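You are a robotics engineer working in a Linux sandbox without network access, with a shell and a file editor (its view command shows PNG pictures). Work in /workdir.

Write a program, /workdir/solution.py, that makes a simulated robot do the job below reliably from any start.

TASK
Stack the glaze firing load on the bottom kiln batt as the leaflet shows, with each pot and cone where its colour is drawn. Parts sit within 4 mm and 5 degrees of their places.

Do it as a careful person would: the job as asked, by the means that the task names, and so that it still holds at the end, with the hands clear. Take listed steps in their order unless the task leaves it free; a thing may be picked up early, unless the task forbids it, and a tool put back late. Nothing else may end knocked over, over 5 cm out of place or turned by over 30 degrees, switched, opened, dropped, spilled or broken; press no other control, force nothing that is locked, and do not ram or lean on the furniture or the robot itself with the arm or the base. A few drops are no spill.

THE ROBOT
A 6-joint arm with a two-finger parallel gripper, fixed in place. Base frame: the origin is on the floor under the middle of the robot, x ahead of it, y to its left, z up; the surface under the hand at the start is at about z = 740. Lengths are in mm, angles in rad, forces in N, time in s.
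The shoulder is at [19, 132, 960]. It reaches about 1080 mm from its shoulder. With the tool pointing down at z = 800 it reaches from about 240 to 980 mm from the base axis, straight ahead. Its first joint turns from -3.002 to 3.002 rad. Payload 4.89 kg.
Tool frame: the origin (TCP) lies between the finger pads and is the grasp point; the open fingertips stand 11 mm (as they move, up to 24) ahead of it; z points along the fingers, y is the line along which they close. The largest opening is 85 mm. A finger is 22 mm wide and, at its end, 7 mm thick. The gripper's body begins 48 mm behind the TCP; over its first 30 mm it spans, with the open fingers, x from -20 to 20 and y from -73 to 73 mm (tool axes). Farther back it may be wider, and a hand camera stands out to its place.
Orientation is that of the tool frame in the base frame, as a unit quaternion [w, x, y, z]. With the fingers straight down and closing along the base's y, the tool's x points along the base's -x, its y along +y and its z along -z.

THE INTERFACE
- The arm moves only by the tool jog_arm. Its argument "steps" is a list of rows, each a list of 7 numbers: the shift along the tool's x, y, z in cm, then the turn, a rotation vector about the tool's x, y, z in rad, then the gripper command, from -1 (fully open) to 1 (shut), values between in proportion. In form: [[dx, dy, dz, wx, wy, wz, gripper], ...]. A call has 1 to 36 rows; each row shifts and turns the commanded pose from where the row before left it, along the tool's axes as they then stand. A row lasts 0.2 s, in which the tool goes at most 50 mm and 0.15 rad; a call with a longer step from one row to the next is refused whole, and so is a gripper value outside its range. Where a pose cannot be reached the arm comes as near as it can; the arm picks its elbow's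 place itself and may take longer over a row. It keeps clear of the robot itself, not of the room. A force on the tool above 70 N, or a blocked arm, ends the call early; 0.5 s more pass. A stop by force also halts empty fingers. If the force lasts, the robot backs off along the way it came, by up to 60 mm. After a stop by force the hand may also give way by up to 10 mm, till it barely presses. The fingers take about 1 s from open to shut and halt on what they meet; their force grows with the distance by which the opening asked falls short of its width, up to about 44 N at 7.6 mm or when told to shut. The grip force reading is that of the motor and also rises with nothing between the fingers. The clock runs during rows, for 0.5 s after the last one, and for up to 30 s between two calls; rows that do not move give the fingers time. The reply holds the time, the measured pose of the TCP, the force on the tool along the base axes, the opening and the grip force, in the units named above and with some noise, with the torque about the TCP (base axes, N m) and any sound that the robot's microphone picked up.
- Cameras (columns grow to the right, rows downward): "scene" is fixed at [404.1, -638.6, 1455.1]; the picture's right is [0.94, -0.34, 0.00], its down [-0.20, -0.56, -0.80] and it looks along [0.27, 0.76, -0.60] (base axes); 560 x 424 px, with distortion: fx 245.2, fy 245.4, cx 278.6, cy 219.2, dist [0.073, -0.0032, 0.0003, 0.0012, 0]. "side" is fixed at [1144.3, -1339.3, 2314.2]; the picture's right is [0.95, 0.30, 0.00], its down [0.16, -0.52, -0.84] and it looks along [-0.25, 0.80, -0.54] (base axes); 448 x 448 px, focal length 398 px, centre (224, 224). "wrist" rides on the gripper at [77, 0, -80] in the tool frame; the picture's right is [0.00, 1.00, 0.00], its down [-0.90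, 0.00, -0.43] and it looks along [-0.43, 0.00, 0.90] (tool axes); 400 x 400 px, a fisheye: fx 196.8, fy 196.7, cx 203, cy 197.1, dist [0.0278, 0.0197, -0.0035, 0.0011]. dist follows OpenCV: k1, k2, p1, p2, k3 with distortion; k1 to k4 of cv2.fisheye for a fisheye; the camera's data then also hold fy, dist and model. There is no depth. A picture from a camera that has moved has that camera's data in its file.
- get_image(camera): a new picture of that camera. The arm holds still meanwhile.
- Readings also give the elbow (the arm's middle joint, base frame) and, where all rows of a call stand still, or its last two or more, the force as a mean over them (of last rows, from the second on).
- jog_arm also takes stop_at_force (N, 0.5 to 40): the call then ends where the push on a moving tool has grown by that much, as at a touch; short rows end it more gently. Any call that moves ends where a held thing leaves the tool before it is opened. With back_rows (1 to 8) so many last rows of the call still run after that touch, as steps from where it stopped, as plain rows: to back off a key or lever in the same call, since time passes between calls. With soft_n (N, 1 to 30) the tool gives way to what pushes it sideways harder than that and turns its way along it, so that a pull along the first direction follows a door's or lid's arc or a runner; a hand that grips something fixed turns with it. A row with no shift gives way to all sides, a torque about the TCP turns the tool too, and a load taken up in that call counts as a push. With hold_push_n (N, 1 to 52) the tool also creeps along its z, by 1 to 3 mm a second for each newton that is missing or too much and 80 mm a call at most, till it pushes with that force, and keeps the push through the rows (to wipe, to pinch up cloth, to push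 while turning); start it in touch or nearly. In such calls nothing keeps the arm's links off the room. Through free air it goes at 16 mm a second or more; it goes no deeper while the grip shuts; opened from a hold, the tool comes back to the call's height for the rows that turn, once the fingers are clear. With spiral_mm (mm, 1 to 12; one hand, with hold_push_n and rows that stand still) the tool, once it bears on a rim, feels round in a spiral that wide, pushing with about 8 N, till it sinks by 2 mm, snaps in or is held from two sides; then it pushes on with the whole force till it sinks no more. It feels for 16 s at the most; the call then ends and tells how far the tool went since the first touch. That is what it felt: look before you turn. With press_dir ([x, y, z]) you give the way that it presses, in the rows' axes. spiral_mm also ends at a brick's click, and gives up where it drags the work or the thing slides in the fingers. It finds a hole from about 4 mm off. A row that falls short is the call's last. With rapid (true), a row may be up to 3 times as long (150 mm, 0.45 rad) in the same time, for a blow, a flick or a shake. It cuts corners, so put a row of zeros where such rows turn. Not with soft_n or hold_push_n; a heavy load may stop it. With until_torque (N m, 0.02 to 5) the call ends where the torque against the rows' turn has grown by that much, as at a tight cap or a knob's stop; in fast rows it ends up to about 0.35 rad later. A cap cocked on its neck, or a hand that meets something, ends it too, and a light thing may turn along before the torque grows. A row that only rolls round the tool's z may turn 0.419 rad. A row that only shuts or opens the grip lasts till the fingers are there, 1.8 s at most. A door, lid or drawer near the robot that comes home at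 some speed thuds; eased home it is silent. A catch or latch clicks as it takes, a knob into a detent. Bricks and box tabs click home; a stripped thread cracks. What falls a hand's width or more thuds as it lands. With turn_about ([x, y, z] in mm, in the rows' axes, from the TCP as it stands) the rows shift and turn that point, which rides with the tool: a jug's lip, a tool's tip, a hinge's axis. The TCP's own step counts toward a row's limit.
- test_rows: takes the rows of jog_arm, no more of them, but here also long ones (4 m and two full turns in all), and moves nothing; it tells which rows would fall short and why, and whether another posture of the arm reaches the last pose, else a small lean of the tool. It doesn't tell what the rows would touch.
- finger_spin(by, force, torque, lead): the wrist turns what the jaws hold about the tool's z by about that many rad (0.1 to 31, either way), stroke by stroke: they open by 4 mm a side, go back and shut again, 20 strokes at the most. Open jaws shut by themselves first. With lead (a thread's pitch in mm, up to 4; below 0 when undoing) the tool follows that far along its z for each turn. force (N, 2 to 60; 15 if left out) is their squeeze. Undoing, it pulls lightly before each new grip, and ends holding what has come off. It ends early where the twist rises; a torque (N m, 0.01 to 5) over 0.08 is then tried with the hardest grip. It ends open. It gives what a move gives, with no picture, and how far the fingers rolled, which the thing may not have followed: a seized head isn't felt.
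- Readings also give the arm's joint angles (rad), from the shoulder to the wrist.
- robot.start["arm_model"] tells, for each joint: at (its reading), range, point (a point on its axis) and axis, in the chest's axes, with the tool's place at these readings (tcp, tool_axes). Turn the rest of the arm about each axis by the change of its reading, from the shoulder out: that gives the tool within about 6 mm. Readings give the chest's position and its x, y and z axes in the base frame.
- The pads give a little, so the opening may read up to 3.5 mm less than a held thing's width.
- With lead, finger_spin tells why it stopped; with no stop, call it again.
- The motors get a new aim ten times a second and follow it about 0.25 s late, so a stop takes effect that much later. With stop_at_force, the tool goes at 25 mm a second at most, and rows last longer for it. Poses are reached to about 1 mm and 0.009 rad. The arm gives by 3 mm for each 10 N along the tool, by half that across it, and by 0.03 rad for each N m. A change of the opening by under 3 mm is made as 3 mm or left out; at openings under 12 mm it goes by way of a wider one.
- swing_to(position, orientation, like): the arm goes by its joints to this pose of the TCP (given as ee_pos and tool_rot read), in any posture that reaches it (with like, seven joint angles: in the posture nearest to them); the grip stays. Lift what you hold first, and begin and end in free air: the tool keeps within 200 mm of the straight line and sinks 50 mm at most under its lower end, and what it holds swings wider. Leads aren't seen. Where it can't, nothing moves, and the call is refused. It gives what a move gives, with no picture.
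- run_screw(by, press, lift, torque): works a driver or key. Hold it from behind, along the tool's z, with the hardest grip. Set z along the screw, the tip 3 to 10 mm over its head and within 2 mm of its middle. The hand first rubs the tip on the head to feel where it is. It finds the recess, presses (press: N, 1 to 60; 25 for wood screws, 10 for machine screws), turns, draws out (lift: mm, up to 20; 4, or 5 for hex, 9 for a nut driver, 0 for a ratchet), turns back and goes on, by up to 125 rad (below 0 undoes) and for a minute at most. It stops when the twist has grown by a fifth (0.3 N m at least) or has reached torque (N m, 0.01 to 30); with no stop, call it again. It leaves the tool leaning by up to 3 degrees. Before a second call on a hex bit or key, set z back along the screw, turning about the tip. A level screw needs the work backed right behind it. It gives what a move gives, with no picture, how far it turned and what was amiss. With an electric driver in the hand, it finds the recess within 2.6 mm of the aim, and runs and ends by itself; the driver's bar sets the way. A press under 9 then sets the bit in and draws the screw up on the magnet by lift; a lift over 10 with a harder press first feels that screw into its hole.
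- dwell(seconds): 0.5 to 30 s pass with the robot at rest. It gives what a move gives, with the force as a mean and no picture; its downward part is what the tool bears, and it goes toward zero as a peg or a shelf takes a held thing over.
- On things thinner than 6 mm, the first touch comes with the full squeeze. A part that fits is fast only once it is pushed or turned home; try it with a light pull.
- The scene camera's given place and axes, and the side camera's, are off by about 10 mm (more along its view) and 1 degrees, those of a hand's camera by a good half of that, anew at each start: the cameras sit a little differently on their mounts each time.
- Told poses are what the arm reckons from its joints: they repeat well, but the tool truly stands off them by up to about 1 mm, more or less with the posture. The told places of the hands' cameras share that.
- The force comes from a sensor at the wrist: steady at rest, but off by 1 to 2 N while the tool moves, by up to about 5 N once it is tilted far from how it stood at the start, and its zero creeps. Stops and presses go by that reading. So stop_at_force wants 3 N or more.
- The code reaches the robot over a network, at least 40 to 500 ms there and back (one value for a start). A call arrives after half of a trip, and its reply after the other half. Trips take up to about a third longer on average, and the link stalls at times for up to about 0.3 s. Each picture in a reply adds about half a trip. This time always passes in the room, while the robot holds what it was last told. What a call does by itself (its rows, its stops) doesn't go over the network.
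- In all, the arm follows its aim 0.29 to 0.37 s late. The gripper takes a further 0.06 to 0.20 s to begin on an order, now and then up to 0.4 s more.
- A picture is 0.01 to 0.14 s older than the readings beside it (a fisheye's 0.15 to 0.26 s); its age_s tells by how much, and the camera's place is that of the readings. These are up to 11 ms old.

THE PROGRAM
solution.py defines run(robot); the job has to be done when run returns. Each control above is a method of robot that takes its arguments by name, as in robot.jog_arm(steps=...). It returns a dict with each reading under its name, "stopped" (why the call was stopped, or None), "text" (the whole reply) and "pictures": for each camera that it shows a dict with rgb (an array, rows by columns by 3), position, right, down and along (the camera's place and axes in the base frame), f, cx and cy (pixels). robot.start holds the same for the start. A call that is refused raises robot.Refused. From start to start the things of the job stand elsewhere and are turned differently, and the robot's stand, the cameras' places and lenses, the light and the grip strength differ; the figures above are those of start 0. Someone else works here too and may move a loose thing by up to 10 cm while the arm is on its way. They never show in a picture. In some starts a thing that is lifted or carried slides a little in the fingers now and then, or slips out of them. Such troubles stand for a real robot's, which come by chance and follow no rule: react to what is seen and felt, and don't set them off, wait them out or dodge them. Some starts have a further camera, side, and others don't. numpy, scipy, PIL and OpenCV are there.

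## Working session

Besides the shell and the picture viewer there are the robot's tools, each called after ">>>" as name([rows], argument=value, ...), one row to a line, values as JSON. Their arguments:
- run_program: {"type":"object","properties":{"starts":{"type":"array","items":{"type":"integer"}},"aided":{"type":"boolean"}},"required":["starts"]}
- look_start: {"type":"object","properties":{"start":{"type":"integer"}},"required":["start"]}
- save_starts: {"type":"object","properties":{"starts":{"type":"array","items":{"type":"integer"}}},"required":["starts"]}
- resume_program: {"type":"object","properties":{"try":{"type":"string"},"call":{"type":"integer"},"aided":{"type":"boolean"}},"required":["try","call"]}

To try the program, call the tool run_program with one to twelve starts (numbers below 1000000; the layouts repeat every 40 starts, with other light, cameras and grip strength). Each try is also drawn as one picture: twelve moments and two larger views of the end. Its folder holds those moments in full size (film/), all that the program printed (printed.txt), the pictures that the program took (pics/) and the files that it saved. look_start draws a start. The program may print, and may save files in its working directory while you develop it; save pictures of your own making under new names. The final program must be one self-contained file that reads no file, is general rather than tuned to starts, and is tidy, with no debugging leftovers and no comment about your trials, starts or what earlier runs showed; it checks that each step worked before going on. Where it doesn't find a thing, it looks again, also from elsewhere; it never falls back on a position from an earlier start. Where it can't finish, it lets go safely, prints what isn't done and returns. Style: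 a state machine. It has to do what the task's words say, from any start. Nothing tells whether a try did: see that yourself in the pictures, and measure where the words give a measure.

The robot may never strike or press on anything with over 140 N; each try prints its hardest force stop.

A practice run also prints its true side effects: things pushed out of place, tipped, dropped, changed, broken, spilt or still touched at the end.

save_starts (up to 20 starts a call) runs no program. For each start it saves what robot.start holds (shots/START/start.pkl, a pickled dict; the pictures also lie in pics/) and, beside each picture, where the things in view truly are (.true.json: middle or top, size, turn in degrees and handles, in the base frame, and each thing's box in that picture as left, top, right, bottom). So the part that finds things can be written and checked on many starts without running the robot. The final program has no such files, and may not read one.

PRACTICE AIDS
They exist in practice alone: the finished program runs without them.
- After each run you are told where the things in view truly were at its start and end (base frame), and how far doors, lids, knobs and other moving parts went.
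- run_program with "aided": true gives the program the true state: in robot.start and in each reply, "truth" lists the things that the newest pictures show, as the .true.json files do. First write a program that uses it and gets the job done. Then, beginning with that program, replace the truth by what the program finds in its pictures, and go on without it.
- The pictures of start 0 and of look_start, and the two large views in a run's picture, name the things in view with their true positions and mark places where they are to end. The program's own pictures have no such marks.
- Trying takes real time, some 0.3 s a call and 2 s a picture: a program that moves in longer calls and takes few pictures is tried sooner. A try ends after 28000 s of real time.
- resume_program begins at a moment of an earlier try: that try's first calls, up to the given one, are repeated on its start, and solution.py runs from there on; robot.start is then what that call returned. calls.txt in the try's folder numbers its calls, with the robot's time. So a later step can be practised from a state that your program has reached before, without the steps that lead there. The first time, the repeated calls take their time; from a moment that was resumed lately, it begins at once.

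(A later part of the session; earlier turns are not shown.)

```bash
cd /workdir && cat src/i_arm.py
```

```text
from h_plan import *
# ---------------------------------------------------------------- driving the robot


class Trouble(Exception):
    """A move or a check did not work out."""


class Arm:
    """The robot's controls, in terms of tool poses and openings."""

    def __init__(self, robot):
        self.robot, self.opening = robot, 85.0
        self.read(robot.start)
        self.camera = Camera(robot.start["pictures"]["wrist"], self.tool)

    def read(self, reply):
        self.tool = Pose(rotation_of(reply["tool_rot"]), reply["ee_pos"])
        self.joints = np.delete(reply["joint angles"], 2)
        self.width, self.stopped = float(reply["width"]), reply.get("stopped")
        self.force, self.grip_force = np.array(reply["ft_force"], float), float(reply["finger_force"])  #dev

    def jog(self, poses, still=0, **options):
        """Go through the poses, one a row. Returns why the arm stopped early, or None."""
        poses, command = [*poses, *[poses[-1]] * still], float(np.clip(1 - 2 * self.opening / 85, -1, 1))
        for first in range(0, len(poses), 36):
            chunk = [self.tool, *poses[first:first + 36]]
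            rows = [[*(a.to_local(b.p) / 10).tolist(), *rotvec(a.R.T @ b.R).tolist(), command]
                    for a, b in zip(chunk, chunk[1:])]
            try:
                self.read(self.robot.jog_arm(steps=rows, **options))
            except self.robot.Refused as refusal:
                raise Trouble(f"a move was refused ({refusal})") from refusal
            if self.stopped:
                break
        return self.stopped

    def follow(self, path, pace=1.0, still=3):
        """Run along a path, speeding up and slowing down gently."""
        path = [self.tool, *path]
        rows = np.cumsum([0] + [max(np.divide(apart(a, b), (43 * pace, 0.135 * pace))) + 1e-6
                                for a, b in zip(path, path[1:])])
        count = int(rows[-1]) + 3
        speeds = np.minimum(np.minimum(np.arange(count) + 1, count - np.arange(count)), 3)
        places = np.interp(np.cumsum(speeds) / speeds.sum() * rows[-1], rows, np.arange(len(path)))
        poses = [between(path[int(place)], path[min(int(place) + 1, len(path) - 1)], place % 1) for place in places]
        if self.jog(poses, still):
            raise Trouble(self.stopped)
        if apart(self.tool, path[-1])[0] > 6:
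            raise Trouble("the arm fell short of a pose")

    def line(self, goal, pace=0.6, still=3):
        self.follow(straight(self.tool, goal), pace, still)

    def feel(self, waypoints, force, slow=0.0):
        """Go through waypoints, the last stretch slowly, till the tool meets something. Returns whether it did."""
        poses, end = [], waypoints[-1]
        for a, b in zip([self.tool, *waypoints], waypoints):
            count = int(max(np.divide(apart(a, b), (1.2, 0.01)))) + 1
            poses += [between(a, b, (index + 1) / count) for index in range(count)]
        return bool(self.jog([pose for index, pose in enumerate(poses)
                              if index % 4 == 3 or apart(pose, end)[0] <= slow + 1e-6], stop_at_force=force))

    def set_opening(self, opening):
        if opening != self.opening:
            self.opening = opening
            self.jog([self.tool], 1)

    def look(self):
        picture = self.robot.get_image(camera="wrist")["pictures"]["wrist"]
        self.camera.note(picture, self.tool)
        return View(picture, self.camera, self.width)
```

```bash
cd /workdir && cat src/h_plan.py src/c_parts.py
```

```text
from g_search import *
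# ---------------------------------------------------------------- keeping clear


@lru_cache(maxsize=None)
def hand_shape(opening):
    return Shape(hand_pieces(opening), spacing=5.0)


def arm_balls(q):
    """Centres and radii of balls that fill the arm, the gripper's body and the camera."""
    elbow, end, side, wrist, tool = arm_points(q)
    z, link = tool.R[:, 2], unit(wrist - end - WRIST_SIDE * side)
    shoulder, upper_arm = ARM_FOOT + UPPER_ARM_SIDE * side, elbow - ARM_FOOT
    rods = [(shoulder, shoulder + 0.75 * upper_arm, (73, 73), 16),
            (shoulder + 0.75 * upper_arm, shoulder + upper_arm, (73, 80), 8),
            (elbow + 15 * side, elbow + 170 * side, (71, 71), 7),
            (elbow + FOREARM_SIDE * side, end + FOREARM_SIDE * side, (71, 49), 18),
            (end - 10 * side, end + WRIST_SIDE * side, (48, 48), 7),
            (end + WRIST_SIDE * side - 20 * link, wrist + 20 * link, (48, 48), 7),
            (wrist - 20 * z, tool.p - 110 * z, (48, 44), 8),
            (tool.to_world((80, 0, -92)), tool.to_world((45, 0, -130)), (29, 29), 3)]
    return (np.vstack([np.linspace(a, b, count) for a, b, _, count in rods]),
            np.concatenate([np.linspace(*radii, count) for _, _, radii, count in rods]))


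class Room:
    """The things to keep clear of. With slack, the hand and the arm may come that much closer to them."""

    def __init__(self, bodies, slack=0.0):
        skins = [body.pose.to_world(body.shape.skin) for body in bodies]
        self.leaflets = [body for body in bodies if body.shape is LEAFLET]
        self.slabs = [body for body in bodies if body.shape.radius > 70 and body.shape is not LEAFLET]
        self.small = np.vstack([np.zeros((0, 3))] + [skin for skin, body in zip(skins, bodies) if body.shape.radius <= 70])
        self.tree, self.slack = cKDTree(np.vstack([np.zeros((1, 3))] + skins)), slack

    def arm_gap(self, q):
        centres, radii = arm_balls(q)
        distances = self.tree.query(centres, distance_upper_bound=125)[0]
        stand = np.maximum(np.hypot(centres[:, 0], centres[:, 1]) - STAND_RADIUS, centres[:, 2] - STAND_TOP)
        return float((np.min([distances, stand, centres[:, 2] - TABLE_Z], axis=0) - radii).min())

    def gaps(self, body):
        """A body's distance from small things, from the leaflet and from slabs or the table."""
        near = self.small[np.abs(self.small - body.centre).max(1) < body.shape.radius + 15]
        skin = body.pose.to_world(body.shape.skin)
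        low = skin[skin[:, 2] < max([TABLE_Z] + [slab.top for slab in self.slabs]) + 25]
        return (body.gap(near).min(initial=40.0),
                min([40.0] + [leaflet.gap(skin).min() for leaflet in self.leaflets]),
                min([skin[:, 2].min() - TABLE_Z] + [slab.gap(low).min(initial=40.0) for slab in self.slabs]))

    def tightness(self, tool, opening):
        """A cost for having the hand there: infinite if that is out of reach or touches something."""
        q = joints_for(tool, 0.03 * self.slack)
        arm = -np.inf if q is None else self.arm_gap(q) + self.slack
        if arm < 3:
            return np.inf
        small, leaflet, slab = np.add(self.gaps(Body(hand_shape(round(opening)), tool)), self.slack)
        if small < 2 or leaflet < 5 or slab < 1:
            return np.inf
        return (2.0 * np.exp(-(small - 2) / 4) + 2.0 * np.exp(-(min(arm, leaflet) - 3) / 7) + 0.3 * np.exp(-slab)
                + 2.0 * np.exp(-(q[2] - JOINT_LOW[2]) / 0.15) + 0.5 * np.exp(-(JOINT_HIGH[5] - abs(q[5])) / 0.1))

    def column(self, tool, opening):
        """The cost of coming straight down to a pose."""
        cost = 0.0
        for rise in (0, 18, 45, 80):
            cost = max(cost, self.tightness(tool.shifted(rise * UP), opening))
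            if cost == np.inf:
                break
        return cost


# ---------------------------------------------------------------- choosing a grip

EVERY_WAY = np.radians(np.arange(0, 360, 15))
LEANS = np.radians([0, 8, 16, 24, 32, 40, 50, 60, 75, 90, 105, 120, 135, 150, 180])
LET_GO = 12.0

# A way to set the pads on a part, at a height and a place along the hand's heading. That spot lies at a depth
# from the fingertips or, without a depth, as high as their lowest corner and by toe towards that corner.
Way = namedtuple("Way", "cost height depth place toe", defaults=(None, 0.0, 7.0))

# For each kind: the headings of the hand, its greatest lean, the width, and the ways.
GRIPS = {
    SETTERS: (EVERY_WAY, 0.9, 51.0, [Way(0.0, 2.0), Way(0.8, 4.5), Way(0.5, 2.0, toe=0.0), Way(1.5, 2.0, toe=-7.0)]),
    POTS: (EVERY_WAY, np.pi, 46.0, [Way(0.0, 39, 12), Way(0.5, 39, 6)]),
    PROPS: (EVERY_WAY, np.pi, 26.0, [Way(0.0, 48, 14), Way(0.3, 48, 5), Way(0.6, 57, 8), Way(0.8, 34, 5)]),
    SHELVES: (np.radians([90, 270]), 0.3, 31.5, [Way(0.0, -5.0, toe=0.0), Way(1.0, 1.5, toe=0.0)]),
    HOLDERS: (BOTH_WAYS, 0.9, 28.0, [Way(0.0, 2.0), Way(1.0, 6.0), Way(2.0, 9.5)]
              + [Way(abs(place - 6) / 20, 2.0, place=place) for place in (-42, -32, -18, 18, 32, 42)]),
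    CONES: (np.radians([0, 60, 120, 180, 240, 300]), 0.9, 13.5, [Way(0.0, 15.0, toe=4.0), Way(1.0, 19.0)]),
}


class Grip:
    """A way to hold a part: hold is the part's pose in the tool frame.

    A rough grip only serves to put a part where it can be taken properly. For more reach the fingers may come
    askew and turn the part about the upright as they shut.
    """

    def __init__(self, kind, yaw, lean, way, skew=0.0, rough=False):
        self.width, self.rough, self.skew = GRIPS[kind][2], rough, abs(skew)
        self.opening = (self.width + 22 * abs(np.sin(skew))) / np.cos(skew) + LET_GO + 2
        self.cost = way.cost + 1.2 * min(abs(lean), 1.0) ** 1.5 + 2 * abs(skew) + 2 * rough
        self.sort = (way, lean) if kind.period == ROUND else (way, lean, yaw)
        R, tip = tool_rotation(yaw, lean), fingertip(self.width)
        spot = way.place * heading(yaw) + way.height * UP
        if kind is CONES:
            spot += 2.25 * np.cos(3 * yaw) * heading(yaw - np.pi / 2)
        if way.depth is None:
            pad = R @ (way.toe * np.clip(lean / 0.45, -1, 1), 0, tip - 4)
            pad[2] = min((R @ (x, 0, tip))[2] for x in (-11, 11))
        else:
            pad = R @ (0, 0, tip - way.depth)
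        self.hold, self.approach = Pose(R, spot - pad).inv(), Pose(R, spot - pad).turned((0, 0, skew), spot)


@lru_cache(maxsize=None)
def grips_for(kind):
    yaws, most_lean, _, ways = GRIPS[kind]
    leans = [sign * lean for lean in LEANS if lean <= most_lean for sign in ((1, -1) if 0 < lean < np.pi else (1,))]
    return [Grip(kind, *choice) for choice in product(yaws, leans, ways)]


@lru_cache(maxsize=None)
def rough_grips_for(kind):
    """For a far holder, and for a lying cone, which the pads' corners take just above the floor."""
    if kind is CONES:
        return [Grip(kind, yaw, lean, Way(0.0, 21 - 22 * np.sin(lean), place=3.3 - 4 * np.sin(lean), toe=-11.0), rough=True)
                for yaw in np.radians([90, 210, 330]) for lean in np.radians([35, 45, 55, 70, 90])]
    ways = [Way(abs(place) / 25, 2.0, place=place) for place in (-42, -30, -15, 0, 15, 30, 42)]
    skews = np.radians([0, 15, -15, 28, -28, 38, -38])
    choices = product(BOTH_WAYS, np.radians([24, -24, 34, -34, 44, -44]), ways, skews)
    return [Grip(kind, yaw, lean, way, skew, rough=True) for yaw, lean, way, skew in choices
            if kind is HOLDERS and abs(way.place) + 26 * abs(np.sin(skew)) < 50]


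def equivalents(kind, pose):
    """The poses in which a part of this kind would look the same."""
    turns = EVERY_WAY if kind.period == ROUND else np.arange(0, 2 * np.pi - 0.1, kind.period)
    return [pose @ flat_pose(0, 0, 0, turn) for turn in turns]


def levelled(part):
    """The part's pose; a round one is spun till its y axis lies level."""
    if part.kind.period != ROUND or part.pose.tilt < 0.05:
        return part.pose
    up = part.pose.R[2]
    return part.pose @ flat_pose(0, 0, 0, np.arctan2(up[1], up[0]))


def handy(tool):
    """Whether the fingers point downward and close about level."""
    return tool.R[2, 2] < -0.4 and abs(tool.R[2, 1]) < 0.6


def best_setting(kind, goal, grip, room, hold=None, roll=0.0):
    """The cheapest tool pose that puts a part in this grip at the goal, as (cost, tool)."""
    best, opening = (np.inf, None), grip.opening if grip.rough else grip.width + LET_GO
    tools = [pose @ (hold or grip.hold).inv() for pose in equivalents(kind, goal)]
    joints = [joints_for(tool, 0.03 * room.slack) if handy(tool) else None for tool in tools]
    options = [(0.15 * abs(q[5] - roll), tool) for q, tool in zip(joints, tools) if q is not None]
    for cost, tool in sorted(options, key=cost_of):
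        if cost + 0.1 < best[0]:
            best = min(best, (cost + room.column(tool, opening), tool), key=cost_of)
    return best


def can_shut(part, grip, tool, room):
    """Whether the fingers, which reach farther as they shut, and the part that they turn keep clear of the room."""
    return (all(room.tightness(tool, opening) < np.inf for opening in (grip.width, (grip.width + grip.opening) / 2))
            and not (grip.rough and min(room.gaps(Body(part.shape, (tool @ grip.hold).shifted(3 * UP)))) < 1))


def plan_move(part, goals, grips, others, shunned=()):
    """The cheapest grip that takes the part and sets it at one of the goals, which are given with their costs.

    Returns (cost, grip, tool at the part, goal).
    """
    here, pose = Room(others if part.kind is SHELVES else [*others, part]), levelled(part)
    there, shutting = Room([other for other in others if not rides_on(other, part)]), Room(others, 1.0)
    options, settings, best = [], {}, (np.inf, None, None, None)
    for grip in grips:
        tool = pose @ grip.approach
        if handy(tool) and joints_for(tool) is not None:
            options.append((grip.cost + 3 * abs(tool.R[2, 1]) + 1.5 * shunned.count(grip), grip, tool))
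    for cost, grip, tool in sorted(options, key=cost_of):
        if cost + 0.8 * min(map(cost_of, settings.values()), default=0.0) + 0.15 > best[0]:
            break
        if cost + settings.get(grip.sort, [0.0])[0] < best[0]:
            cost += here.column(tool, grip.opening)
            if cost < best[0] and can_shut(part, grip, tool, shutting):
                if grip.sort not in settings:
                    settings[grip.sort] = min([(extra + best_setting(part.kind, goal, grip, there)[0], goal)
                                               for extra, goal in goals], key=cost_of, default=(np.inf, None))
                best = min(best, (cost + settings[grip.sort][0], grip, tool, settings[grip.sort][1]), key=cost_of)
    return best


# The shut fingertips in a holder's end hole; spot is where their lowest edge lies in the holder's frame.
Hook = namedtuple("Hook", "spot opening hold", defaults=(1.0, None))


def trailed(pose, x, shift):
    """Where a holder gets to when it is drawn by the point x on its axis: it trails like a cart."""
    for _ in range(10):
        hook, axle = pose.to_world((x, 0, 0)) + shift / 10, pose.to_world((-0.7 * x, 0, 0))
        pose = flat_pose(*hook, np.arctan2(*(np.sign(x) * (hook - axle))[1::-1])) @ flat_pose(-x, 0, 0)
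    return pose


def plan_drag(part, others):
    """The cheapest way to draw a far holder nearer. Returns (cost, hook, tool at the part, goal)."""
    room, best = Room(others), (np.inf, None, None, None)
    flat = flat_pose(*part.pose.p[:2], part.pose.to_world(HOLDER.corners[:4])[:, 2].max(), part.pose.yaw)

    def clear(pose):
        small, _, slab = room.gaps(Body(HOLDER, pose.shifted(3 * UP)))
        return small > 14 and slab > 1

    for (x, _), (depth, short) in product(CONE_SPOTS[::2], ((5.0, 0.0), (3.0, 3.3), (2.0, 4.5))):
        hole = part.pose.to_world((x, 0, HOLDER_THICK - depth))
        out = np.arctan2(*(hole - ARM_FOOT)[1::-1])
        spot, draws = hole - short * heading(out), [-length * heading(out) for length in (10, 15, 20, 25, 30, 40)]
        for draw in takewhile(lambda one: clear(trailed(flat, x, one)), draws):
            for turn, lean, back in product(np.arange(-0.5, 0.6, 0.125), np.arange(0.45, 0.95, 0.1), BOTH_WAYS):
                R = tool_rotation(out + turn + back, lean, out + turn)
                edge = min((R @ (side, 0, fingertip(0)) for side in (-11, 11)), key=lambda corner: corner[2])
                cost, tool = abs(turn) + abs(lean - 0.6) + short / 2 + 4 - np.linalg.norm(draw) / 10, Pose(R, spot - edge)
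                if cost < best[0]:
                    cost += max(room.column(tool, 0), room.column(tool.shifted(draw), 0))
                    best = min(best, (cost, Hook(part.pose.to_local(spot)), tool, trailed(flat, x, draw)), key=cost_of)
    return best


# ---------------------------------------------------------------- routes and places to look from

CRUISING_Z = BOARD_Z + 80.0


def straight(a, b):
    distance, angle = apart(a, b)
    count = int(max(distance / 20, angle / 0.08)) + 1
    return [between(a, b, (index + 1) / count) for index in range(count)]


def swing(a, b):
    """The poses on the way from a to b when all joints turn evenly."""
    first, last = joints_for(a, 0.12), joints_for(b, 0.12)
    count = int(max(apart(a, b)[0] / 18, np.abs(last - first).max() / 0.08)) + 1
    return [arm_points(q)[4] for q in np.linspace(first, last, count + 1)[1:-1]] + [b]


def raised(tool, height):
    """The pose lifted to a height, and drawn in if that is needed to reach it."""
    inward = unit((ARM_FOOT - tool.p) * LEVEL_PART)
    for back in range(0, 260, 20):
        pose = tool.shifted(max(0.0, height - tool.p[2]) * UP + back * inward)
        if joints_for(pose, 0.12) is not None:
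            return pose
    return None


def find_route(start, goal, room, opening, load=None):
    """A clear way, as low as may be: straight up, round by the joints and straight down. None if there is none."""

    def gaps(tool):
        q = joints_for(tool, 0.12)
        if q is None:
            return np.full(4, -np.inf)
        around = room.gaps(Body(hand_shape(round(opening)), tool))
        if load:
            around = np.minimum(around, room.gaps(Body(load[0], tool @ load[1])))
        return np.array([room.arm_gap(q), *around])

    needed = np.minimum([8, 15, 15, 15], np.minimum(gaps(start), gaps(goal)) - 1.5)
    hanging = max(tool.p[2] - Body(load[0], tool @ load[1]).bottom for tool in (start, goal)) if load else 24.0
    for lift in (0, 30, 60, 100, 160, 240, 330):
        height = max(min(start.p[2], goal.p[2]), CRUISING_Z + hanging) + lift
        up, over = raised(start, height), raised(goal, height)
        if up is not None and over is not None:
            path = straight(start, up) + swing(up, over) + straight(over, goal)
            if all(np.all(gaps(pose) >= needed) for pose in path):
                return path
    return None


def find_vantage(arm, point, distance, bodies, seen_from=(), facing=None):
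    """A pose that shows a point, from another side than the given eyes did. None if there is none."""
    room, mount, out = Room(bodies), arm.camera.mount, np.arctan2(*(point - ARM_FOOT)[1::-1])
    screens = [body for body in bodies if body.gap(point) > 8]
    options = []
    for yaw in EVERY_WAY:
        for lean, towards in ((0, 0), (0.3, out), (0.55, out), (0.35, yaw)):
            R = tool_rotation(yaw, lean, towards)
            for back, farther in ((0, 0), (0, 70), (70, 0), (140, 0), (0, 160)):
                eye = point - R @ mount.R[:, 2] * (distance + farther) - back * heading(out)
                tool = Pose(R, eye - R @ mount.p)
                q = joints_for(tool) if min(eye[2], tool.p[2]) > 865 else None
                if q is not None:
                    cost = 0.6 * lean + (back + farther) / 90 + np.abs(q - arm.joints) @ [0.5, 0.3, 0.3, 0.2, 0.3, 0.2]
                    cost += sum(2.5 * np.exp(-(angle_between(eye - point, old - point) / 0.5) ** 2) for old in seen_from)
                    cost += 0 if facing is None else 4 * angle_between(eye - point, facing) ** 2
                    options.append((cost, tool, eye))
    best = (np.inf, None)
    for cost, tool, eye in sorted(options, key=cost_of):
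        if cost > best[0]:
            break
        if not Body(hand_shape(85), tool).hides(point[None], eye, 12)[0]:
            cost += 2 * room.tightness(tool, 85) + 3 * any(body.hides(point[None], eye)[0] for body in screens)
            best = min(best, (cost, tool), key=cost_of)
    return best[1]
from b_shape import *
# ---------------------------------------------------------------- the parts
# Each part's frame lies in the middle of its underside; y points to the back of the drawings.

BOARD_Z = TABLE_Z + 9.0
BATT_THICK, SHELF_THICK, HOLDER_THICK = 12.0, 8.0, 16.0
PROP_HEIGHT, SETTER_FLOOR, HOLDER_FLOOR, CONE_SIDE = 65.5, 5.0, 4.0, 15.76
SETTER_SPOTS = [(-60.0, 32.0), (0.0, -36.0), (60.0, 32.0)]
STUD_SPOTS = [(0.0, 58.0), (-88.0, -58.0), (88.0, -58.0)]
SHELF_POT_SPOTS = [(-66.0, 36.0), (66.0, 36.0)]
FINGER_HOLES = [(-27.0, 0.0), (27.0, 0.0)]
HOLDER_SPOT = (0.0, -48.0)
CONE_SPOTS = [(-36.0, 0.0), (0.0, 0.0), (36.0, 0.0)]

BOARD = Shape([box(-124, 124, -159, 159, 0, BOARD_Z - TABLE_Z)], spacing=10.0)
BATTENS = Shape([box(x - 5, x + 5, -70, 70, -20, 0) for x in (-70, 70)], spacing=4.0)
RACK = Shape([box(-76, 76, -14, 14, 0, 11)], spacing=4.0)
BATT = Shape([box(-110, 110, -80, 80, 0, BATT_THICK)],
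             [(ring(30.75, BATT_THICK, spot, 48), PRINT, FLAT) for spot in SETTER_SPOTS], 5.0)
SHELF = Shape([box(-105, 105, -75, 75, 0, SHELF_THICK)],
              [(ring(20.75, SHELF_THICK, spot), PRINT, FLAT) for spot in SHELF_POT_SPOTS]
              + [(rectangle(-55.7, 55.7, -65.7, -30.3, SHELF_THICK), PRINT, FLAT)]
              + [(ring(15.5, SHELF_THICK, spot), CREASE, FLAT) for spot in FINGER_HOLES]
              + [(ring(6.5, SHELF_THICK, spot, 20), CREASE, FLAT) for spot in STUD_SPOTS], 4.0)
SETTER = Shape([turned((25.4, 0), (25.6, 10.8))],
               [(ring(21.4, 10.3), CREASE, NEAR_SIDE), (ring(19.55, 6.8), PRINT, INNER_WALL)])
POT = Shape([turned((15.4, 0), (21.5, 35.5)), turned((23, 34), (23, 43.3))], [(ring(20, 44.2), CREASE, FLAT)])
STEM = Shape([turned((13, 0), (13, PROP_HEIGHT))])
SPIGOT = Shape([turned((5.5, PROP_HEIGHT - 1), (5.4, 70.5), (3.8, 73), count=18)])
PROP = Shape(STEM.pieces + SPIGOT.pieces, [(ring(7, 0, count=18), CREASE, FLAT)])
HOLDER = Shape([box(-52, 52, -14, 14, 0, HOLDER_THICK)],
               [(ring(9.7, HOLDER_THICK, spot, 24), CREASE, FLAT) for spot in CONE_SPOTS])
CONE = Shape([turned((9.1, 0), (9.1, 26), (3.8, 58), count=3, phase=-np.pi / 2)], spacing=2.0)

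# For the parts that bear others in hollows: what goes in, and where it stands.
HOLLOWS = {HOLDER: (CONE, [(*spot, HOLDER_FLOOR) for spot in CONE_SPOTS]), SETTER: (POT, [(0, 0, SETTER_FLOOR)])}

# The leaflet's frame lies in the middle of its lower edge, with y up the page and z out of it.
LEAFLET_SLOPE = np.radians(60.0)
LEAFLET = Shape([box(-210, 210, 0, 302, -2, 0),
                 [(x, y, z) for x in (-208, 208) for y, z in ((3, -3), (200, -3), (72, -130))],
                 [(x, y, z) for x in (-210, 210) for y, z in ((0, -3), (2, -2), (97, -170), (99, -169))]],
                [(rectangle(x0, x1, y0, y1, 0), PRINT, FLAT) for x0, x1, y0, y1 in (
                    (-201, 201, 8.3, 270.5), (-201, 201, 95.5, 183.5), (-100.5, 100.5, 95.5, 270.5),
                    (0, 201, 8.3, 270.5))], 8.0)


class Rest:
    """A way for a part to lie.

    The headings differ in bulk and are searched for; the turns, added to them, only show in the edges.
    """

    def __init__(self, shape, turn, headings, turns):
        self.R, self.middle = rot(turn), shape.middle
        self.lift = -(shape.corners @ self.R[2]).min()
        self.headings, self.turns = headings, turns

    def pose(self, yaw, floor=0.0):
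        """The part's pose with its middle over the origin."""
        R = rot_z(yaw) @ self.R
        return Pose(R, [*(-R @ self.middle)[:2], floor + self.lift])

    def like(self, pose, floor):
        """The pose of this sort that is most like the given one."""
        axis = 0 if abs(self.R[2, 2]) > 0.9 else 2
        yaw = np.arctan2(*pose.R[1::-1, axis]) - np.arctan2(*self.R[1::-1, axis])
        return self.pose(yaw, floor).shifted(pose.to_world(self.middle) * LEVEL_PART)


class Kind:
    """A sort of part: its shape, the ways it may lie (the proper one first) and its symmetry about z."""

    def __init__(self, name, shape, period, rests):
        self.name, self.shape, self.period = name, shape, period
        self.rests = [Rest(shape, *rest) for rest in rests]


ONE_WAY, BOTH_WAYS, HALF_TURN, FULL_TURN = [0.0], [0.0, np.pi], np.arange(12) * np.pi / 12, np.arange(36) * np.pi / 18
UPRIGHT, ON_SIDE, OVERTURNED, ROUND = (0, 0, 0), (np.pi / 2, 0, 0), (np.pi, 0, 0), 0.0
BOARDS = Kind("board", BOARD, np.pi, [(UPRIGHT, FULL_TURN[:18], ONE_WAY)])
BATTS = Kind("batt", BATT, 2 * np.pi, [(UPRIGHT, FULL_TURN[:18], BOTH_WAYS)])
SHELVES = Kind("shelf", SHELF, 2 * np.pi, [(UPRIGHT, FULL_TURN[:18], BOTH_WAYS)])
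SETTERS = Kind("setter", SETTER, ROUND, [(UPRIGHT, ONE_WAY, ONE_WAY), (OVERTURNED, ONE_WAY, ONE_WAY)])
POTS = Kind("pot", POT, ROUND, [(UPRIGHT, ONE_WAY, ONE_WAY), ((1.35, 0, 0), ONE_WAY, FULL_TURN[::6]),
                                (OVERTURNED, ONE_WAY, ONE_WAY)])
PROPS = Kind("prop", PROP, ROUND, [(UPRIGHT, ONE_WAY, ONE_WAY), (ON_SIDE, HALF_TURN, BOTH_WAYS)])
HOLDERS = Kind("holder", HOLDER, np.pi, [(UPRIGHT, HALF_TURN, ONE_WAY), (ON_SIDE, HALF_TURN, BOTH_WAYS),
                                         (OVERTURNED, HALF_TURN, ONE_WAY)])
CONES = Kind("cone", CONE, 2 * np.pi / 3, [(UPRIGHT, ONE_WAY, HALF_TURN[:8:2]),
                                           ((-np.pi / 2, 0, 0), HALF_TURN, BOTH_WAYS)])
```

```bash
cd /workdir && cat src/j_bench.py
```

```text
from i_arm import *
# ---------------------------------------------------------------- what is known of the bench

KIT = ([(BATTS, "white", 1), (SHELVES, "white", 1)] + [(POTS, colour, 1) for colour in POT_COLOURS]
       + [(HOLDERS, "terracotta", 1), (SETTERS, "white", 3), (PROPS, "white", 3)]
       + [(CONES, colour, 1) for colour in ("red", "white", "grey")])
SHELF_STEP, DONE = 5, 9
STANDING = np.array([8, 8, 0.02, 1e-4, 1e-4, 0.2])
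STEADY = np.array([1.0, 1.0, 0.02, 1e-4, 1e-4, 0.006])
NEARLY = np.array([8, 8, 0.5, 0.02, 0.02, 0.2])
HOLDER_SHIFT, CLOSE_SHIFT, MOST_SHIFT, MOST_TURN = 1.0, 2.0, 3.3, np.radians(4.0)


class Place:
    """Where a part of the load belongs, on the base that bears it; it sinks so far into or over that."""

    def __init__(self, step, kind, colour, base, spot, height, sinks=0.0):
        self.step, self.kind, self.colour, self.base = step, kind, colour, base
        self.offset, self.sinks = flat_pose(*spot, height), sinks
        self.part, self.seat, self.tries = None, None, 0

    def __str__(self):
        return f"step {self.step}: {self.colour} {self.kind.name} at {self.offset.p[:2].tolist()} on the {self.base.name}"

    @property
    def tolerance(self):
        """How far off its part may be seen; the more often it was set, the more is put down to the seeing."""
        return min((HOLDER_SHIFT if self.kind is HOLDERS else CLOSE_SHIFT) + 0.4 * self.tries, MOST_SHIFT)

    def takes(self, part):
        return part.kind is self.kind and part.colour == self.colour

    def rests_on(self, other):
        return self.base is other.kind or (self.kind is POTS and other.kind is SETTERS and self.base is BATTS
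                                           and np.allclose(self.offset.p[:2], other.offset.p[:2]))


def places_for(pots, cones):
    """The leaflet's steps, given the colours that it shows."""
    return ([Place(2, SETTERS, "white", BATTS, spot, BATT_THICK) for spot in SETTER_SPOTS]
            + [Place(3, POTS, colour, BATTS, spot, BATT_THICK + SETTER_FLOOR, 6) for colour, spot in zip(pots, SETTER_SPOTS)]
            + [Place(4, PROPS, "white", BATTS, spot, BATT_THICK, 9) for spot in STUD_SPOTS]
            + [Place(SHELF_STEP, SHELVES, "white", BATTS, (0, 0), BATT_THICK + PROP_HEIGHT, 7.5)]
            + [Place(6, POTS, colour, SHELVES, spot, SHELF_THICK) for colour, spot in zip(pots[3:], SHELF_POT_SPOTS)]
            + [Place(7, HOLDERS, "terracotta", SHELVES, HOLDER_SPOT, SHELF_THICK)]
            + [Place(8, CONES, colour, HOLDERS, spot, HOLDER_FLOOR, 12) for colour, spot in zip(cones, CONE_SPOTS)])


def stood_at(kind, pose, goal):
    """The pose at the goal that a part of this kind gets to with the least turning."""
    upright = Pose(rot(unit(np.cross(pose.R[:, 2], goal.R[:, 2])) * angle_between(pose.R[:, 2], goal.R[:, 2])) @ pose.R)
    turn = (goal.inv() @ upright).yaw
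    return goal @ flat_pose(0, 0, 0, turn if kind.period == ROUND else turn - wrap(turn, kind.period))


def sits_at(part, goal, tolerance):
    """Whether a part and its hollows are at their goal. Its hole and the pads set a cone better than it is seen."""
    proper, spots = stood_at(part.kind, part.pose, goal), [(0, 0, 0), *HOLLOWS.get(part.shape, (None, []))[1]]
    shift = np.linalg.norm(part.pose.to_world(spots) - proper.to_world(spots), axis=1).max()
    return max(shift / tolerance, apart(part.pose, proper)[1] / MOST_TURN) < (2.25 if part.kind is CONES else 1)


def stands_near(part, goal):
    """Whether a part can be slid to its goal."""
    shift, turn = apart(part.pose, stood_at(part.kind, part.pose, goal))
    return part.give is STANDING and abs(part.pose.p[2] - goal.p[2]) < 2 and shift < 15 and turn < 0.3


def standing_give(part):
    return STANDING if part.give is STANDING else NEARLY


class Bench:
    """The things found so far, and the places of the load."""

    def __init__(self, plates, leaflet):
        self.parts, self.leaflet, self.boards, self.fixtures, self.places = list(plates), leaflet, [], [], []
        self.area, self.empty_spots = flat_pose(*leaflet.pose.p[:2], 0, leaflet.pose.yaw), []

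    # ---- what is where

    def only(self, kind):
        return next(part for part in self.parts if part.kind is kind)

    def plates(self):
        return [part for part in self.parts if part.kind in (BATTS, SHELVES)]

    def things(self, but=None):
        """What may stand in the way of a look."""
        return [body for body in [self.leaflet, *self.parts] if body is not but]

    def obstacles(self, but=None):
        return self.things(but) + self.boards + self.fixtures

    def place_of(self, part):
        return next((place for place in self.places if place.part is part), None)

    def loose(self):
        return [part for part in self.parts if part.kind is not BATTS and not part.held and not self.place_of(part)]

    def open_places(self):
        """The empty places of the first step that isn't done."""
        empty = [place for place in self.places if not place.part]
        return [place for place in empty if place.step == empty[0].step]

    def lacking(self):
        counts = [(kind, colour, count - sum(part.kind is kind and part.colour == colour for part in self.parts))
                  for kind, colour, count in KIT]
        return [entry for entry in counts if entry[2] > 0]

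    def goal(self, place):
        """Where a place lies. The shelf goes by where the props stand; its load makes up half of the shelf's error."""
        base = self.only(place.base)
        props = [other.seat.p - other.offset.p for other in self.places if other.kind is PROPS and other.part]
        if place.kind is SHELVES and props:
            return base.pose @ place.offset.shifted(np.mean(props, axis=0) * LEVEL_PART)
        below = self.place_of(base) if place.base is SHELVES else None
        if below:
            error = (below.offset @ place.offset).p - (below.seat @ place.offset).p
            return base.pose @ place.offset.shifted(error / 2 * LEVEL_PART)
        return base.pose @ place.offset

    def floors(self, point, margin):
        """The heights that a loose part within a margin of a point may stand at."""
        plates = [plate for plate in self.plates() if plate.beside(point) < margin]
        covered = any(slab.beside(point) < -margin for slab in plates + self.boards)
        boarded = len(self.boards) < 2 or any(board.beside(point) < margin for board in self.boards)
        return [TABLE_Z] * (not covered) + [BOARD_Z] * boarded + [plate.top for plate in plates]

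    def blockers(self, part, goal):
        """The loose parts that lie on a part or take up the room at its goal."""
        others = [(other, other.pose.to_world(other.shape.skin)) for other in self.loose()
                  if other is not part and not (rides_on(other, part) and stands_near(part, goal))]
        column = [Body(part.shape, goal.shifted(rise * UP)) for rise in (30, 0, -25, -50)]
        return [other for other, skin in others
                if (other.bottom > part.bottom + 2 and part.gap(skin).min() < 1.5)
                or any(body.gap(skin).min() < 2 for body in column)]

    # ---- keeping the record

    def fill(self, place, part):
        goal = self.goal(place)
        part.pose = part.pose @ flat_pose(0, 0, 0, goal.yaw - stood_at(part.kind, part.pose, goal).yaw)
        place.part, place.seat = part, self.only(place.base).pose.inv() @ part.pose

    def vacate(self, place):
        """The place's part, and all that it bears, count as loose again."""
        place.part = None
        for other in self.places:
            if other.part and other.rests_on(place):
                self.vacate(other)

    def shift(self, part, pose):
        """Note a part's new pose; what it bears goes along."""
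        for other in self.loose():
            if rides_on(other, part):
                other.pose = pose @ part.pose.inv() @ other.pose
        part.pose = pose
        for place in self.places:
            if place.part and place.base is part.kind:
                self.shift(place.part, pose @ place.seat)

    def forget(self, part):
        """The part's whereabouts are no longer known."""
        for place in self.places:
            if place.part is part or (place.part and place.base is part.kind):
                self.vacate(place)
        self.parts.remove(part)

    def add_rack(self):
        """The rack shows by the row of cones that it holds."""
        feet = np.array([part.pose.p for part in self.loose() if part.kind is CONES and part.pose.tilt < 0.2])
        if len(feet) == 3:
            _, spreads, directions = np.linalg.svd(feet[:, :2] - feet[:, :2].mean(0))
            if spreads[1] < 5:
                self.fixtures.append(Body(RACK, flat_pose(*feet.mean(0)[:2], BOARD_Z, np.arctan2(*directions[0, ::-1]))))

    # ---- bringing the record up to date with new views

    def track(self, base, views):
        """Fit a part that bears others anew. Returns whether it is still about where it was."""
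        seen = settle(base.copy(give=STANDING if base.kind is HOLDERS else STEADY), views, self.things(base))
        note("track", base.kind.name, base.pose.inv() @ seen.pose, seen.support, seen.seen)  #dev
        if seen.seen > 40 and seen.support > 0.33:
            self.shift(base, seen.pose)
        return seen.seen <= 40 or seen.support > 0.33

    def review(self, views):
        """Fit the top plate and its load anew; a part that is off its place counts as loose. Returns whether all showed."""
        plain, shelved = True, any(place.part for place in self.places if place.kind is SHELVES)
        plate = self.only(SHELVES if shelved else BATTS)
        if not self.track(plate, views):
            self.forget(plate)
            return False
        for place in self.places:
            if place.part and not (shelved and place.step <= SHELF_STEP):
                part, goal = place.part, self.goal(place)
                seen = settle(part.copy(give=STANDING), views, self.things(part))
                note("review", place, goal.inv() @ seen.pose, seen.support, seen.seen)  #dev
                if seen.seen > 60 and seen.support > 0.28 and sits_at(seen, goal, max(place.tolerance, CLOSE_SHIFT) + 0.3):
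                    self.shift(part, seen.pose)
                    self.fill(place, part)
                elif seen.seen > 60:
                    self.shift(part, seen.pose if seen.support > SURE else part.pose)
                    self.vacate(place)
                    plain &= seen.support > SURE
        return plain

    def recheck(self, views, point, radius):
        """Fit the loose parts round a point anew. Those that don't show plainly are forgotten and returned."""
        doubtful = []
        for part in self.loose():
            near, others = nearest_views(views, part.centre, 4, self.things()), self.things(part)
            if near and np.linalg.norm((part.centre - point)[:2]) < radius:
                seen, unmoved = polish(part.copy(give=LOOSE), near, others), refine(part, near, others)
                note("recheck", part.colour, part.kind.name, seen.pose, seen.score, seen.seen, unmoved.score)  #dev
                if part.give is STANDING and unmoved.score > max(0.7 * seen.score, 1.3 * self.needed(part)):
                    self.shift(part, unmoved.pose)
                elif seen.seen > 50:
                    self.forget(part)
                    seen.views = near
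                    sure = self.best_of([seen], 1) if seen.score > SURE else []
                    self.parts += sure
                    doubtful += [] if sure else [seen]
        return doubtful

    def grounded(self, part):
        """A found part, slid along the line of sight onto its floor should that fit. None if it rests on nothing."""
        part.pose = right_way_round(part, part.views, self.things())
        resting = part.bottom < BOARD_Z + 6 or min(Room(self.obstacles()).gaps(part)) < 6
        options = [part.copy()] if resting and part.bottom > TABLE_Z - 6 else []
        sight = sum(unit(view.place.p - part.centre) for view in part.views)
        for rest, floor in product(part.kind.rests, self.floors(part.centre, 15) + self.seats(part)):
            pose = rest.like(part.pose, floor)
            rise = pose.to_world(part.shape.middle)[2] - part.centre[2]
            if abs(pose.tilt - part.pose.tilt) < 0.25 and abs(rise) < 9:
                start = part.copy(pose.shifted(rise / sight[2] * sight * LEVEL_PART), STANDING)
                options.append(refine(start, part.views, self.things()))
        doubt = 0.7 if part.kind is CONES else 0.85
        return max(options, key=lambda one: one.score * (1 if one.give is STANDING else doubt), default=None)

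    def seats(self, part):
        """The heights of the seats for this sort of part that lie close to it."""
        bases = {other.kind for other in self.parts}
        goals = [self.goal(place).p for place in self.places if place.kind is part.kind and place.base in bases]
        on_battens = [SHELF_REST_Z] * (part.kind is SHELVES)
        return [goal[2] for goal in goals if np.linalg.norm((goal - part.pose.p)[:2]) < 5] + on_battens

    def needed(self, part):
        """The score by which a part counts as found; it is higher near a spot where the fingers shut on nothing."""
        return FOUND * 1.5 ** sum(np.linalg.norm(part.centre - spot) < 100 for spot in self.empty_spots)

    def best_of(self, candidates, count):
        """The surest candidates that rest on something and have their space to themselves."""
        chosen = []
        for part in sorted(candidates, key=lambda one: -one.rank):
            needed = self.needed(part)
            if len(chosen) < count and part.score > needed and part.seen > 50 and not any(
                    overlap(part, other) for other in self.things() + chosen):
                part = self.grounded(part)
                if part and part.score > 0.85 * needed:
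                    chosen.append(part)
                    note("found", part.colour, part.kind.name, part.pose, part.score, part.seen, part.give is STANDING)  #dev
        return chosen

    def search(self, volume, kind, colour, count, doubtful):
        """Up to count parts of a kind and colour: by their colour and, for small white ones, by their outline."""
        known, floors = self.things(), self.floors(volume.frame.p, volume.xs[-1]) + [SHELF_REST_Z] * (kind is SHELVES)
        candidates = fit_guesses(volume.guesses(kind, colour, known, floors, count + 2), kind, colour, volume.views, known)
        candidates += [part for part in doubtful if part.kind is kind and part.colour == colour]
        found = self.best_of(candidates, count)
        if sum(part.score > 0.9 * SURE for part in found) < count and colour == "white" and kind not in (BATTS, SHELVES):
            tiles = [Pose(tile.R, [*tile.p[:2], floor])
                     for tile in volume.tiles(colour, [body for body in known if body not in self.plates()])
                     for floor in self.floors(tile.p, TILE / 2)]
            guesses = outline_guesses(volume.views, tiles, kind, known, count + 4)
            candidates += fit_guesses(guesses, kind, colour, volume.views, known)
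            note("outline", kind.name, len(tiles), *[(round(s, 2), p[0]) for s, p in guesses[:4]])  #dev
            found = self.best_of(candidates, count)
        note("candidates", colour, kind.name, *[(p.pose, p.support, p.match) for p in candidates if p.score > 0.18])  #dev
        return found

    def scan(self, views, frame, size):
        """Check the loose parts on a stretch of the bench, and search it for those that are lacking."""
        doubtful = self.recheck(views, frame.p, max(size) / 2)
        heights = np.arange(TABLE_Z + 5.5, max(self.floors(frame.p, max(size) / 2)) + 63, 9)
        volume = Volume(views, frame, size, 4, heights)
        for kind, colour, count in self.lacking():
            cones, found = [part for part in self.loose() if part.kind is CONES], []
            if kind is CONES and cones and max(size) > 600:
                around = Volume(views, flat_pose(*cones[0].centre[:2], 0), (280, 280), 4, heights)
                found = self.search(around, kind, colour, count, doubtful)
            self.parts += found or self.search(volume, kind, colour, count, doubtful)

    # ---- room to put a part aside

    def free_spots(self, part):
        """Level spots on the boards or beside them with room for a part and the hand, the best first."""
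        room, spots = Room(self.things(part) + self.fixtures), []
        for point in self.area.to_world([(x, y, 0) for x in range(-480, 481, 20) for y in range(-380, -59, 20)]):
            edge = min((board.beside(point) for board in self.boards), default=np.inf)
            point[2] = BOARD_Z if edge < 0 else TABLE_Z
            clearance, reach = room.tree.query(point + 15 * UP)[0], np.linalg.norm((point - ARM_FOOT)[:2])
            under_plate = any(plate.beside(point) < 0 for plate in self.plates())
            if part.shape.radius < min(abs(edge), clearance - 12) and edge < 100 and 550 < reach < 880 and not under_plate:
                spots.append((abs(reach - 720) / 5 - min(clearance, 110.0) + 30 * (edge > 0), point))
        chosen = []
        for _, point in sorted(spots, key=cost_of):
            if all(np.linalg.norm(point - other) > 70 for other in chosen):
                chosen.append(point)
        return chosen[:3]

    def resting_poses(self, part):
        """Ways to put a part aside: upright, or else on its side with its top towards the robot."""
        upright, lying = [], []
        for point in self.free_spots(part):
            out = np.arctan2(*(point - ARM_FOOT)[1::-1])
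            upright += [flat_pose(*point, out + turn) for turn in np.arange(0, part.kind.period + 0.01, 0.53)]
            if part.kind in (POTS, PROPS, CONES, HOLDERS) and part.pose.tilt > 0.7:
                rest = part.kind.rests[1]
                for turn in (0.0, 0.9, -0.9):
                    lying.append(rest.pose(out + np.pi + turn - np.arctan2(rest.R[1, 2], rest.R[0, 2])).shifted(point))
        return upright + lying
```

```bash
cd /workdir && sed -n 1,290p src/k_job.py
```

```text
from j_bench import *
# ---------------------------------------------------------------- the job

OVERVIEW_HEIGHT, OVERVIEW_REACH = 1130.0, 640.0
OVERVIEW_TURNS = np.radians([(-15, 90), (20, 90), (55, 90), (40, -90), (5, -90), (-25, -90)])
SURVEY_AIMS = [(-440, -150), (-420, -290), (-280, -290), (-290, -150), (-140, -290),
               (140, -290), (280, -290), (290, -150), (420, -290), (440, -150)]
HOVER, SIGHTING, SQUEEZE, TOUCH, PUSH = 70.0, 32.0, 7.0, 4.0, 10.0
PROBES = np.vstack([np.zeros((2, 3)), ring(1.1, 0, count=6), ring(2.1, 0, count=10)])
MOST_TROUBLES, MOST_SURVEYS, MOST_INSPECTIONS = 30, 7, 4


class State(Enum):
    OVERVIEW, CALIBRATE, READ, SURVEY, CHOOSE, LOCATE, DRAG, PICK, NUDGE, CARRY, PLACE, RELEASE, CHECK = range(13)
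    INSPECT, SEEK, RECOVER, PUT_BACK, FINISH, END = range(13, 19)


class Move:
    """A part's way to its place or, without one, to a spot where it is put aside."""

    def __init__(self, part, place, grip, tool, goal):
        self.part, self.place, self.grip, self.tool, self.goal = part, place, grip, tool, goal
        self.hold, self.former_holds, self.slides = grip.hold, [], 0
        self.short = bool(place) and stands_near(part, goal)

    @property
    def sinks(self):
        return self.place.sinks if self.place else 0.0


class Job:
    """The state machine. Each state is a method that returns the next state."""

    def __init__(self, robot):
        self.arm, self.bench, self.move = Arm(robot), None, None
        self.views, self.shunned = [], []
        self.troubles, self.surveys, self.stuck = 0, 0, 0
        self.step, self.inspections = None, []
        self.amiss, self.just_searched = None, False

    def run(self):
        state = State.OVERVIEW
        while state is not State.END:
            note("==", state.name)  #dev
            try:
                state = getattr(self, state.name.lower())()
            except Trouble as trouble:
                print(f"{state.name.lower()}: {trouble}")
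                self.troubles += 1
                if state is State.FINISH:
                    state = State.END
                else:
                    state = State.RECOVER if self.troubles < MOST_TROUBLES + 4 else State.FINISH

    # ---- helpers

    @property
    def held(self):
        return self.move.part if self.move and self.move.part.held else None

    @property
    def grip_holds(self):
        return self.arm.width > self.arm.opening + 2.0

    def check_grip(self):
        if not self.grip_holds:
            raise Trouble(f"the {self.move.part.kind.name} has left the fingers")

    def travel(self, goal, opening=None):
        """Go to a pose by a clear way; the fingers may change their opening meanwhile."""
        arm, held = self.arm, self.held
        route = find_route(arm.tool, goal, Room(self.bench.obstacles(held)), max(arm.width, opening or 0),
                           held and (held.shape, self.move.hold))
        if route is None:
            raise Trouble("there is no clear way")
        arm.opening = opening or arm.opening
        arm.follow(route)

    def look_at(self, point, distance, seen_from=(), facing=None):
        """A view of a point, or None if there is no place to look from."""
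        pose = find_vantage(self.arm, point, distance, self.bench.obstacles(), seen_from, facing)
        if pose is None:
            return None
        self.travel(pose, 85)
        return self.arm.look()

    def look_round(self, point, distance, count):
        views = []
        for _ in range(count):
            views += filter(None, [self.look_at(point, distance, [view.place.p for view in views])])
        if not views:
            raise Trouble("there is no place to look from")
        return views

    def sight_base(self, view):
        """Bring the goal up to date with where its base stands."""
        move, bench = self.move, self.bench
        if move.place:
            if not bench.track(bench.only(move.place.base), [view]):
                self.amiss = move.goal.p
                raise Trouble(f"the {move.place.base.name} isn't where it was")
            move.goal = bench.goal(move.place)

    def sight_load(self):
        """Look where the held part sits in the fingers. Returns whether it has kept its place there."""
        move, view = self.move, self.arm.look()
        self.check_grip()
        part, expected = move.part, view.tool @ move.hold
        seen = find_in_hand(part, view, [*move.former_holds, move.hold], self.bench.things(part))
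        note("in hand", seen.give is FIRM, view.tool.to_local(seen.centre) - move.hold.to_world(part.shape.middle), (view.tool.R.T @ rotvec(seen.pose.R @ expected.R.T))[1] * 57.3, seen.support, seen.seen, self.arm.width)  #dev
        if seen.give is SLID:
            move.former_holds.append(move.hold)
        part.pose, move.hold = seen.pose, view.tool.inv() @ seen.pose
        self.sight_base(view)
        snap(view, [part] + ([self.bench.only(move.place.base)] if move.place else []), self.bench.things())  #dev
        shift, swing = apart(expected, seen.pose)
        return shift < 5 and swing < 0.08

    def setting(self):
        """The tool pose that sets the held part at its goal."""
        move = self.move
        return stood_at(move.part.kind, self.arm.tool @ move.hold, move.goal) @ move.hold.inv()

    def offset(self):
        """From the goal to where the held part is."""
        return (self.arm.tool @ self.move.hold).p - self.move.goal.p

    # ---- getting to know the bench

    def overview(self):
        arm = self.arm
        arm.line(arm.tool.shifted(max(0.0, OVERVIEW_HEIGHT - arm.tool.p[2]) * UP), 1.0, 0)
        for azimuth, turn in OVERVIEW_TURNS + 0.15 * self.troubles:
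            spot = (ARM_FOOT + OVERVIEW_REACH * heading(azimuth))[:2]
            arm.follow(swing(arm.tool, Pose(tool_rotation(azimuth + turn), [*spot, OVERVIEW_HEIGHT])))
            self.views.append(arm.look())
        plates = find_plates(self.views, arm.camera)
        if plates is None:
            raise Trouble("the batt and the shelf weren't found")
        arm.camera.calibrated = True
        for view in self.views:
            view.forget()
        leaflet = find_leaflet(self.views, plates)
        if leaflet is None:
            raise Trouble("the leaflet wasn't found")
        self.bench = Bench(plates, leaflet)
        note("plates", plates[0].pose, plates[1].pose, leaflet.pose, plates[0].support, plates[1].support, leaflet.support)  #dev
        return State.CALIBRATE

    def calibrate(self):
        plates, camera = self.bench.plates(), self.arm.camera
        self.views += self.look_round(plates[0].centre, 200, 4)
        fit(plates, self.views, (4, 3, 2), others=[self.bench.leaflet], camera=camera)
        for plate in plates:
            reseat(plate, nearest_views(self.views, plate.centre, 5))
        fit(plates, self.views, (3, 2, 1.5, 1.5), others=[self.bench.leaflet], camera=camera)
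        fit([self.bench.leaflet], self.views)
        camera.cast = colour_cast(plates, self.views)
        for view in self.views:
            view.forget()
        note("plates", plates[0].pose, plates[1].pose, self.bench.leaflet.pose, plates[0].support, plates[1].support, self.arm.camera.error * [1, 1, 1, 57, 57, 57], camera.cast)  #dev
        return State.READ

    def read_spots(self, spots, half_width, seen_from):
        """The colours at spots of the leaflet, in a close view of their own."""
        leaflet = self.bench.leaflet
        for _ in range(2):
            view = self.look_at(leaflet.pose.to_world((*np.mean(spots, 0), 0)), 200, seen_from, leaflet.pose.R[:, 2])
            if view:
                seen_from.append(view.place.p)
                page = Body(LEAFLET, leaflet.pose, NEARLY)
                fit([page], [view])
                snap(view, [page], [])  #dev
                colours = drawn_colours(view, page, spots, half_width)
                if colours is not None and page.support > 0.3:
                    return colours
        raise Trouble("the leaflet can't be seen well")

    def read(self):
        lower_eyes, upper_eyes = [], []
        for _ in range(3):
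            lower = self.read_spots(DRAWN_LOWER_POTS, 3.0, lower_eyes)
            upper = self.read_spots(DRAWN_UPPER_POTS + DRAWN_CONES, 0.7, upper_eyes)
            pots, cones = name_pots(np.vstack([lower, upper[:2]]), self.arm.camera.cast), name_cones(upper[2:])
            note("read", pots, cones, upper[2:])  #dev
            if pots and cones:
                self.bench.places = places_for(pots, cones)
                return State.SURVEY
        raise Trouble("the leaflet's colours aren't plain")

    def survey(self):
        """Look over the whole bench; each time from a little elsewhere."""
        bench, views, first = self.bench, [], not self.bench.fixtures
        aside = (0, 130, -40, 60)[self.surveys % 4]
        self.surveys += 1
        for x, y in SURVEY_AIMS:
            point = bench.area.to_world((x + np.sign(x) * max(aside, 0), y + aside, BOARD_Z))
            views += filter(None, [self.look_at(point, 270, [view.place.p for view in views[-2:]])])
        frame, size = bench.area @ flat_pose(0, -180, 0), (1200, 720)
        if first:
            views, self.views = views + self.views, []
            fit(bench.plates(), views, others=[bench.leaflet], camera=self.arm.camera)
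            note("camera", self.arm.camera.error * [1, 1, 1, 57, 57, 57], *[p.pose for p in bench.plates()])  #dev
            bench.boards = find_boards(views, frame, size, bench.things())
            bench.fixtures = [Body(BATTENS, bench.only(SHELVES).pose)]
            note("boards", *[(b.pose, b.support) for b in bench.boards])  #dev
        else:
            frame, size = bench.area @ flat_pose(0, -50, 0), (1400, 1000)
        bench.scan(views, frame, size)
        if first:
            bench.add_rack()
        return State.CHOOSE

    def seek(self):
        """Look closely round the spot where something is amiss; over the whole bench if that doesn't clear it up."""
        bench = self.bench
        point = np.array([*self.amiss[:2], max(bench.floors(self.amiss, 0)) + 15])
        self.troubles += 1
        views = self.look_round(point, 250, 3)
        if any(plate.kind is BATTS and plate.beside(point) < 70 for plate in bench.plates()):
            bench.review(views)
        bench.scan(views, flat_pose(*point[:2], 0), (380, 380))
        self.amiss, self.just_searched = None, True
        return State.SURVEY if bench.lacking() and self.surveys < 4 else State.CHOOSE

    # ---- moving one part

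    def choose(self):
        bench, self.move = self.bench, None
        places = bench.open_places()
        pairs = [(place, part) for place in places for part in bench.loose() if place.takes(part)]
        for place, part in pairs:
            if part.give is STANDING and sits_at(part, bench.goal(place), min(place.tolerance, CLOSE_SHIFT)):
                bench.fill(place, part)
                return State.CHOOSE
        if self.troubles > MOST_TROUBLES or self.stuck > 3:
            return State.FINISH
        if (places and not pairs) or not any(plate.kind is BATTS for plate in bench.plates()):
            return State.SURVEY if self.surveys < MOST_SURVEYS else State.FINISH
        before, self.step = self.step, places[0].step if places else DONE
        if self.step in (SHELF_STEP, DONE) and self.step != before and self.inspections.count(self.step) < MOST_INSPECTIONS:
            return State.INSPECT
        if not places:
            return State.FINISH
        pairs.sort(key=lambda pair: self.urgency(*pair))
        blockers = [bench.blockers(part, bench.goal(place)) for place, part in pairs]
        self.move = (self.direct_move([pair for pair, others in zip(pairs, blockers) if not others])
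                     or (self.move_aside(blockers[0][0]) if blockers[0] else self.move_aside(*pairs[0][::-1])))
        self.stuck = 0 if self.move else self.stuck + 1
        if not self.move:
            self.amiss = pairs[0][1].centre
            raise Trouble(f"there is no grip for {pairs[0][0]}")
        return State.LOCATE

    def urgency(self, place, part):
        """Parts that lie on the batt come first, then upright ones, and of those the nearest."""
        on_batt = self.bench.only(BATTS).beside(part.centre) < 0
        return not on_batt, part.pose.tilt > 0.7, np.linalg.norm(part.pose.p - self.bench.goal(place).p)

    def direct_move(self, pairs):
        """An easy move of one of the parts to its place, else the least hard one, else None."""
        bench, best = self.bench, (np.inf, None)
        for place, part in pairs:
            cost, *plan = plan_move(part, [(0.0, bench.goal(place))], grips_for(part.kind), bench.obstacles(part),
                                    self.shunned)
            note("plan", place, part.pose, cost, plan[0] and (*plan[0].sort[0][1:], *plan[0].sort[1:], joints_for(plan[1])))  #dev
            best = min(best, (cost, (part, place, *plan)), key=cost_of)
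            if cost < 5:
                break
        return best[1] and Move(*best[1])

    def move_aside(self, part, place=None):
        """A move that gets a part out of the way, or to a spot from which it can go to its place. Else None."""
        others, grips = self.bench.obstacles(part), grips_for(part.kind)
        goals = [(plan_move(part.copy(pose), [(0.0, self.bench.goal(place))], grips, others)[0] if place else 0.0, pose)
                 for pose in self.bench.resting_poses(part)]
        goals = [(min(cost, 20.0), pose) for cost, pose in goals]
        cost, *plan = plan_move(part, goals, grips + rough_grips_for(part.kind), others, self.shunned)
        note("plan aside", part.kind.name, cost, plan[0] and (*plan[0].sort[0][1:], *plan[0].sort[1:], plan[0].rough, plan[0].opening, joints_for(plan[1]), plan[2]))  #dev
        if part.kind is HOLDERS and part.pose.tilt < 0.25 and (cost == np.inf or plan[0].skew > 0.3):
            drag = plan_drag(part, others)
            cost, *plan = drag if drag[0] < np.inf else (cost, *plan)
            note("plan drag", drag[0], drag[1] and (drag[1].spot, drag[2], joints_for(drag[2]), drag[3]))  #dev
        return Move(part, None, *plan) if cost < np.inf else None

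    def locate(self):
        """From above the part, see that it and its neighbours are still there, and aim exactly."""
        move, bench = self.move, self.bench
        part, hover = move.part, move.tool.shifted(HOVER * UP)
        self.amiss = part.centre
```

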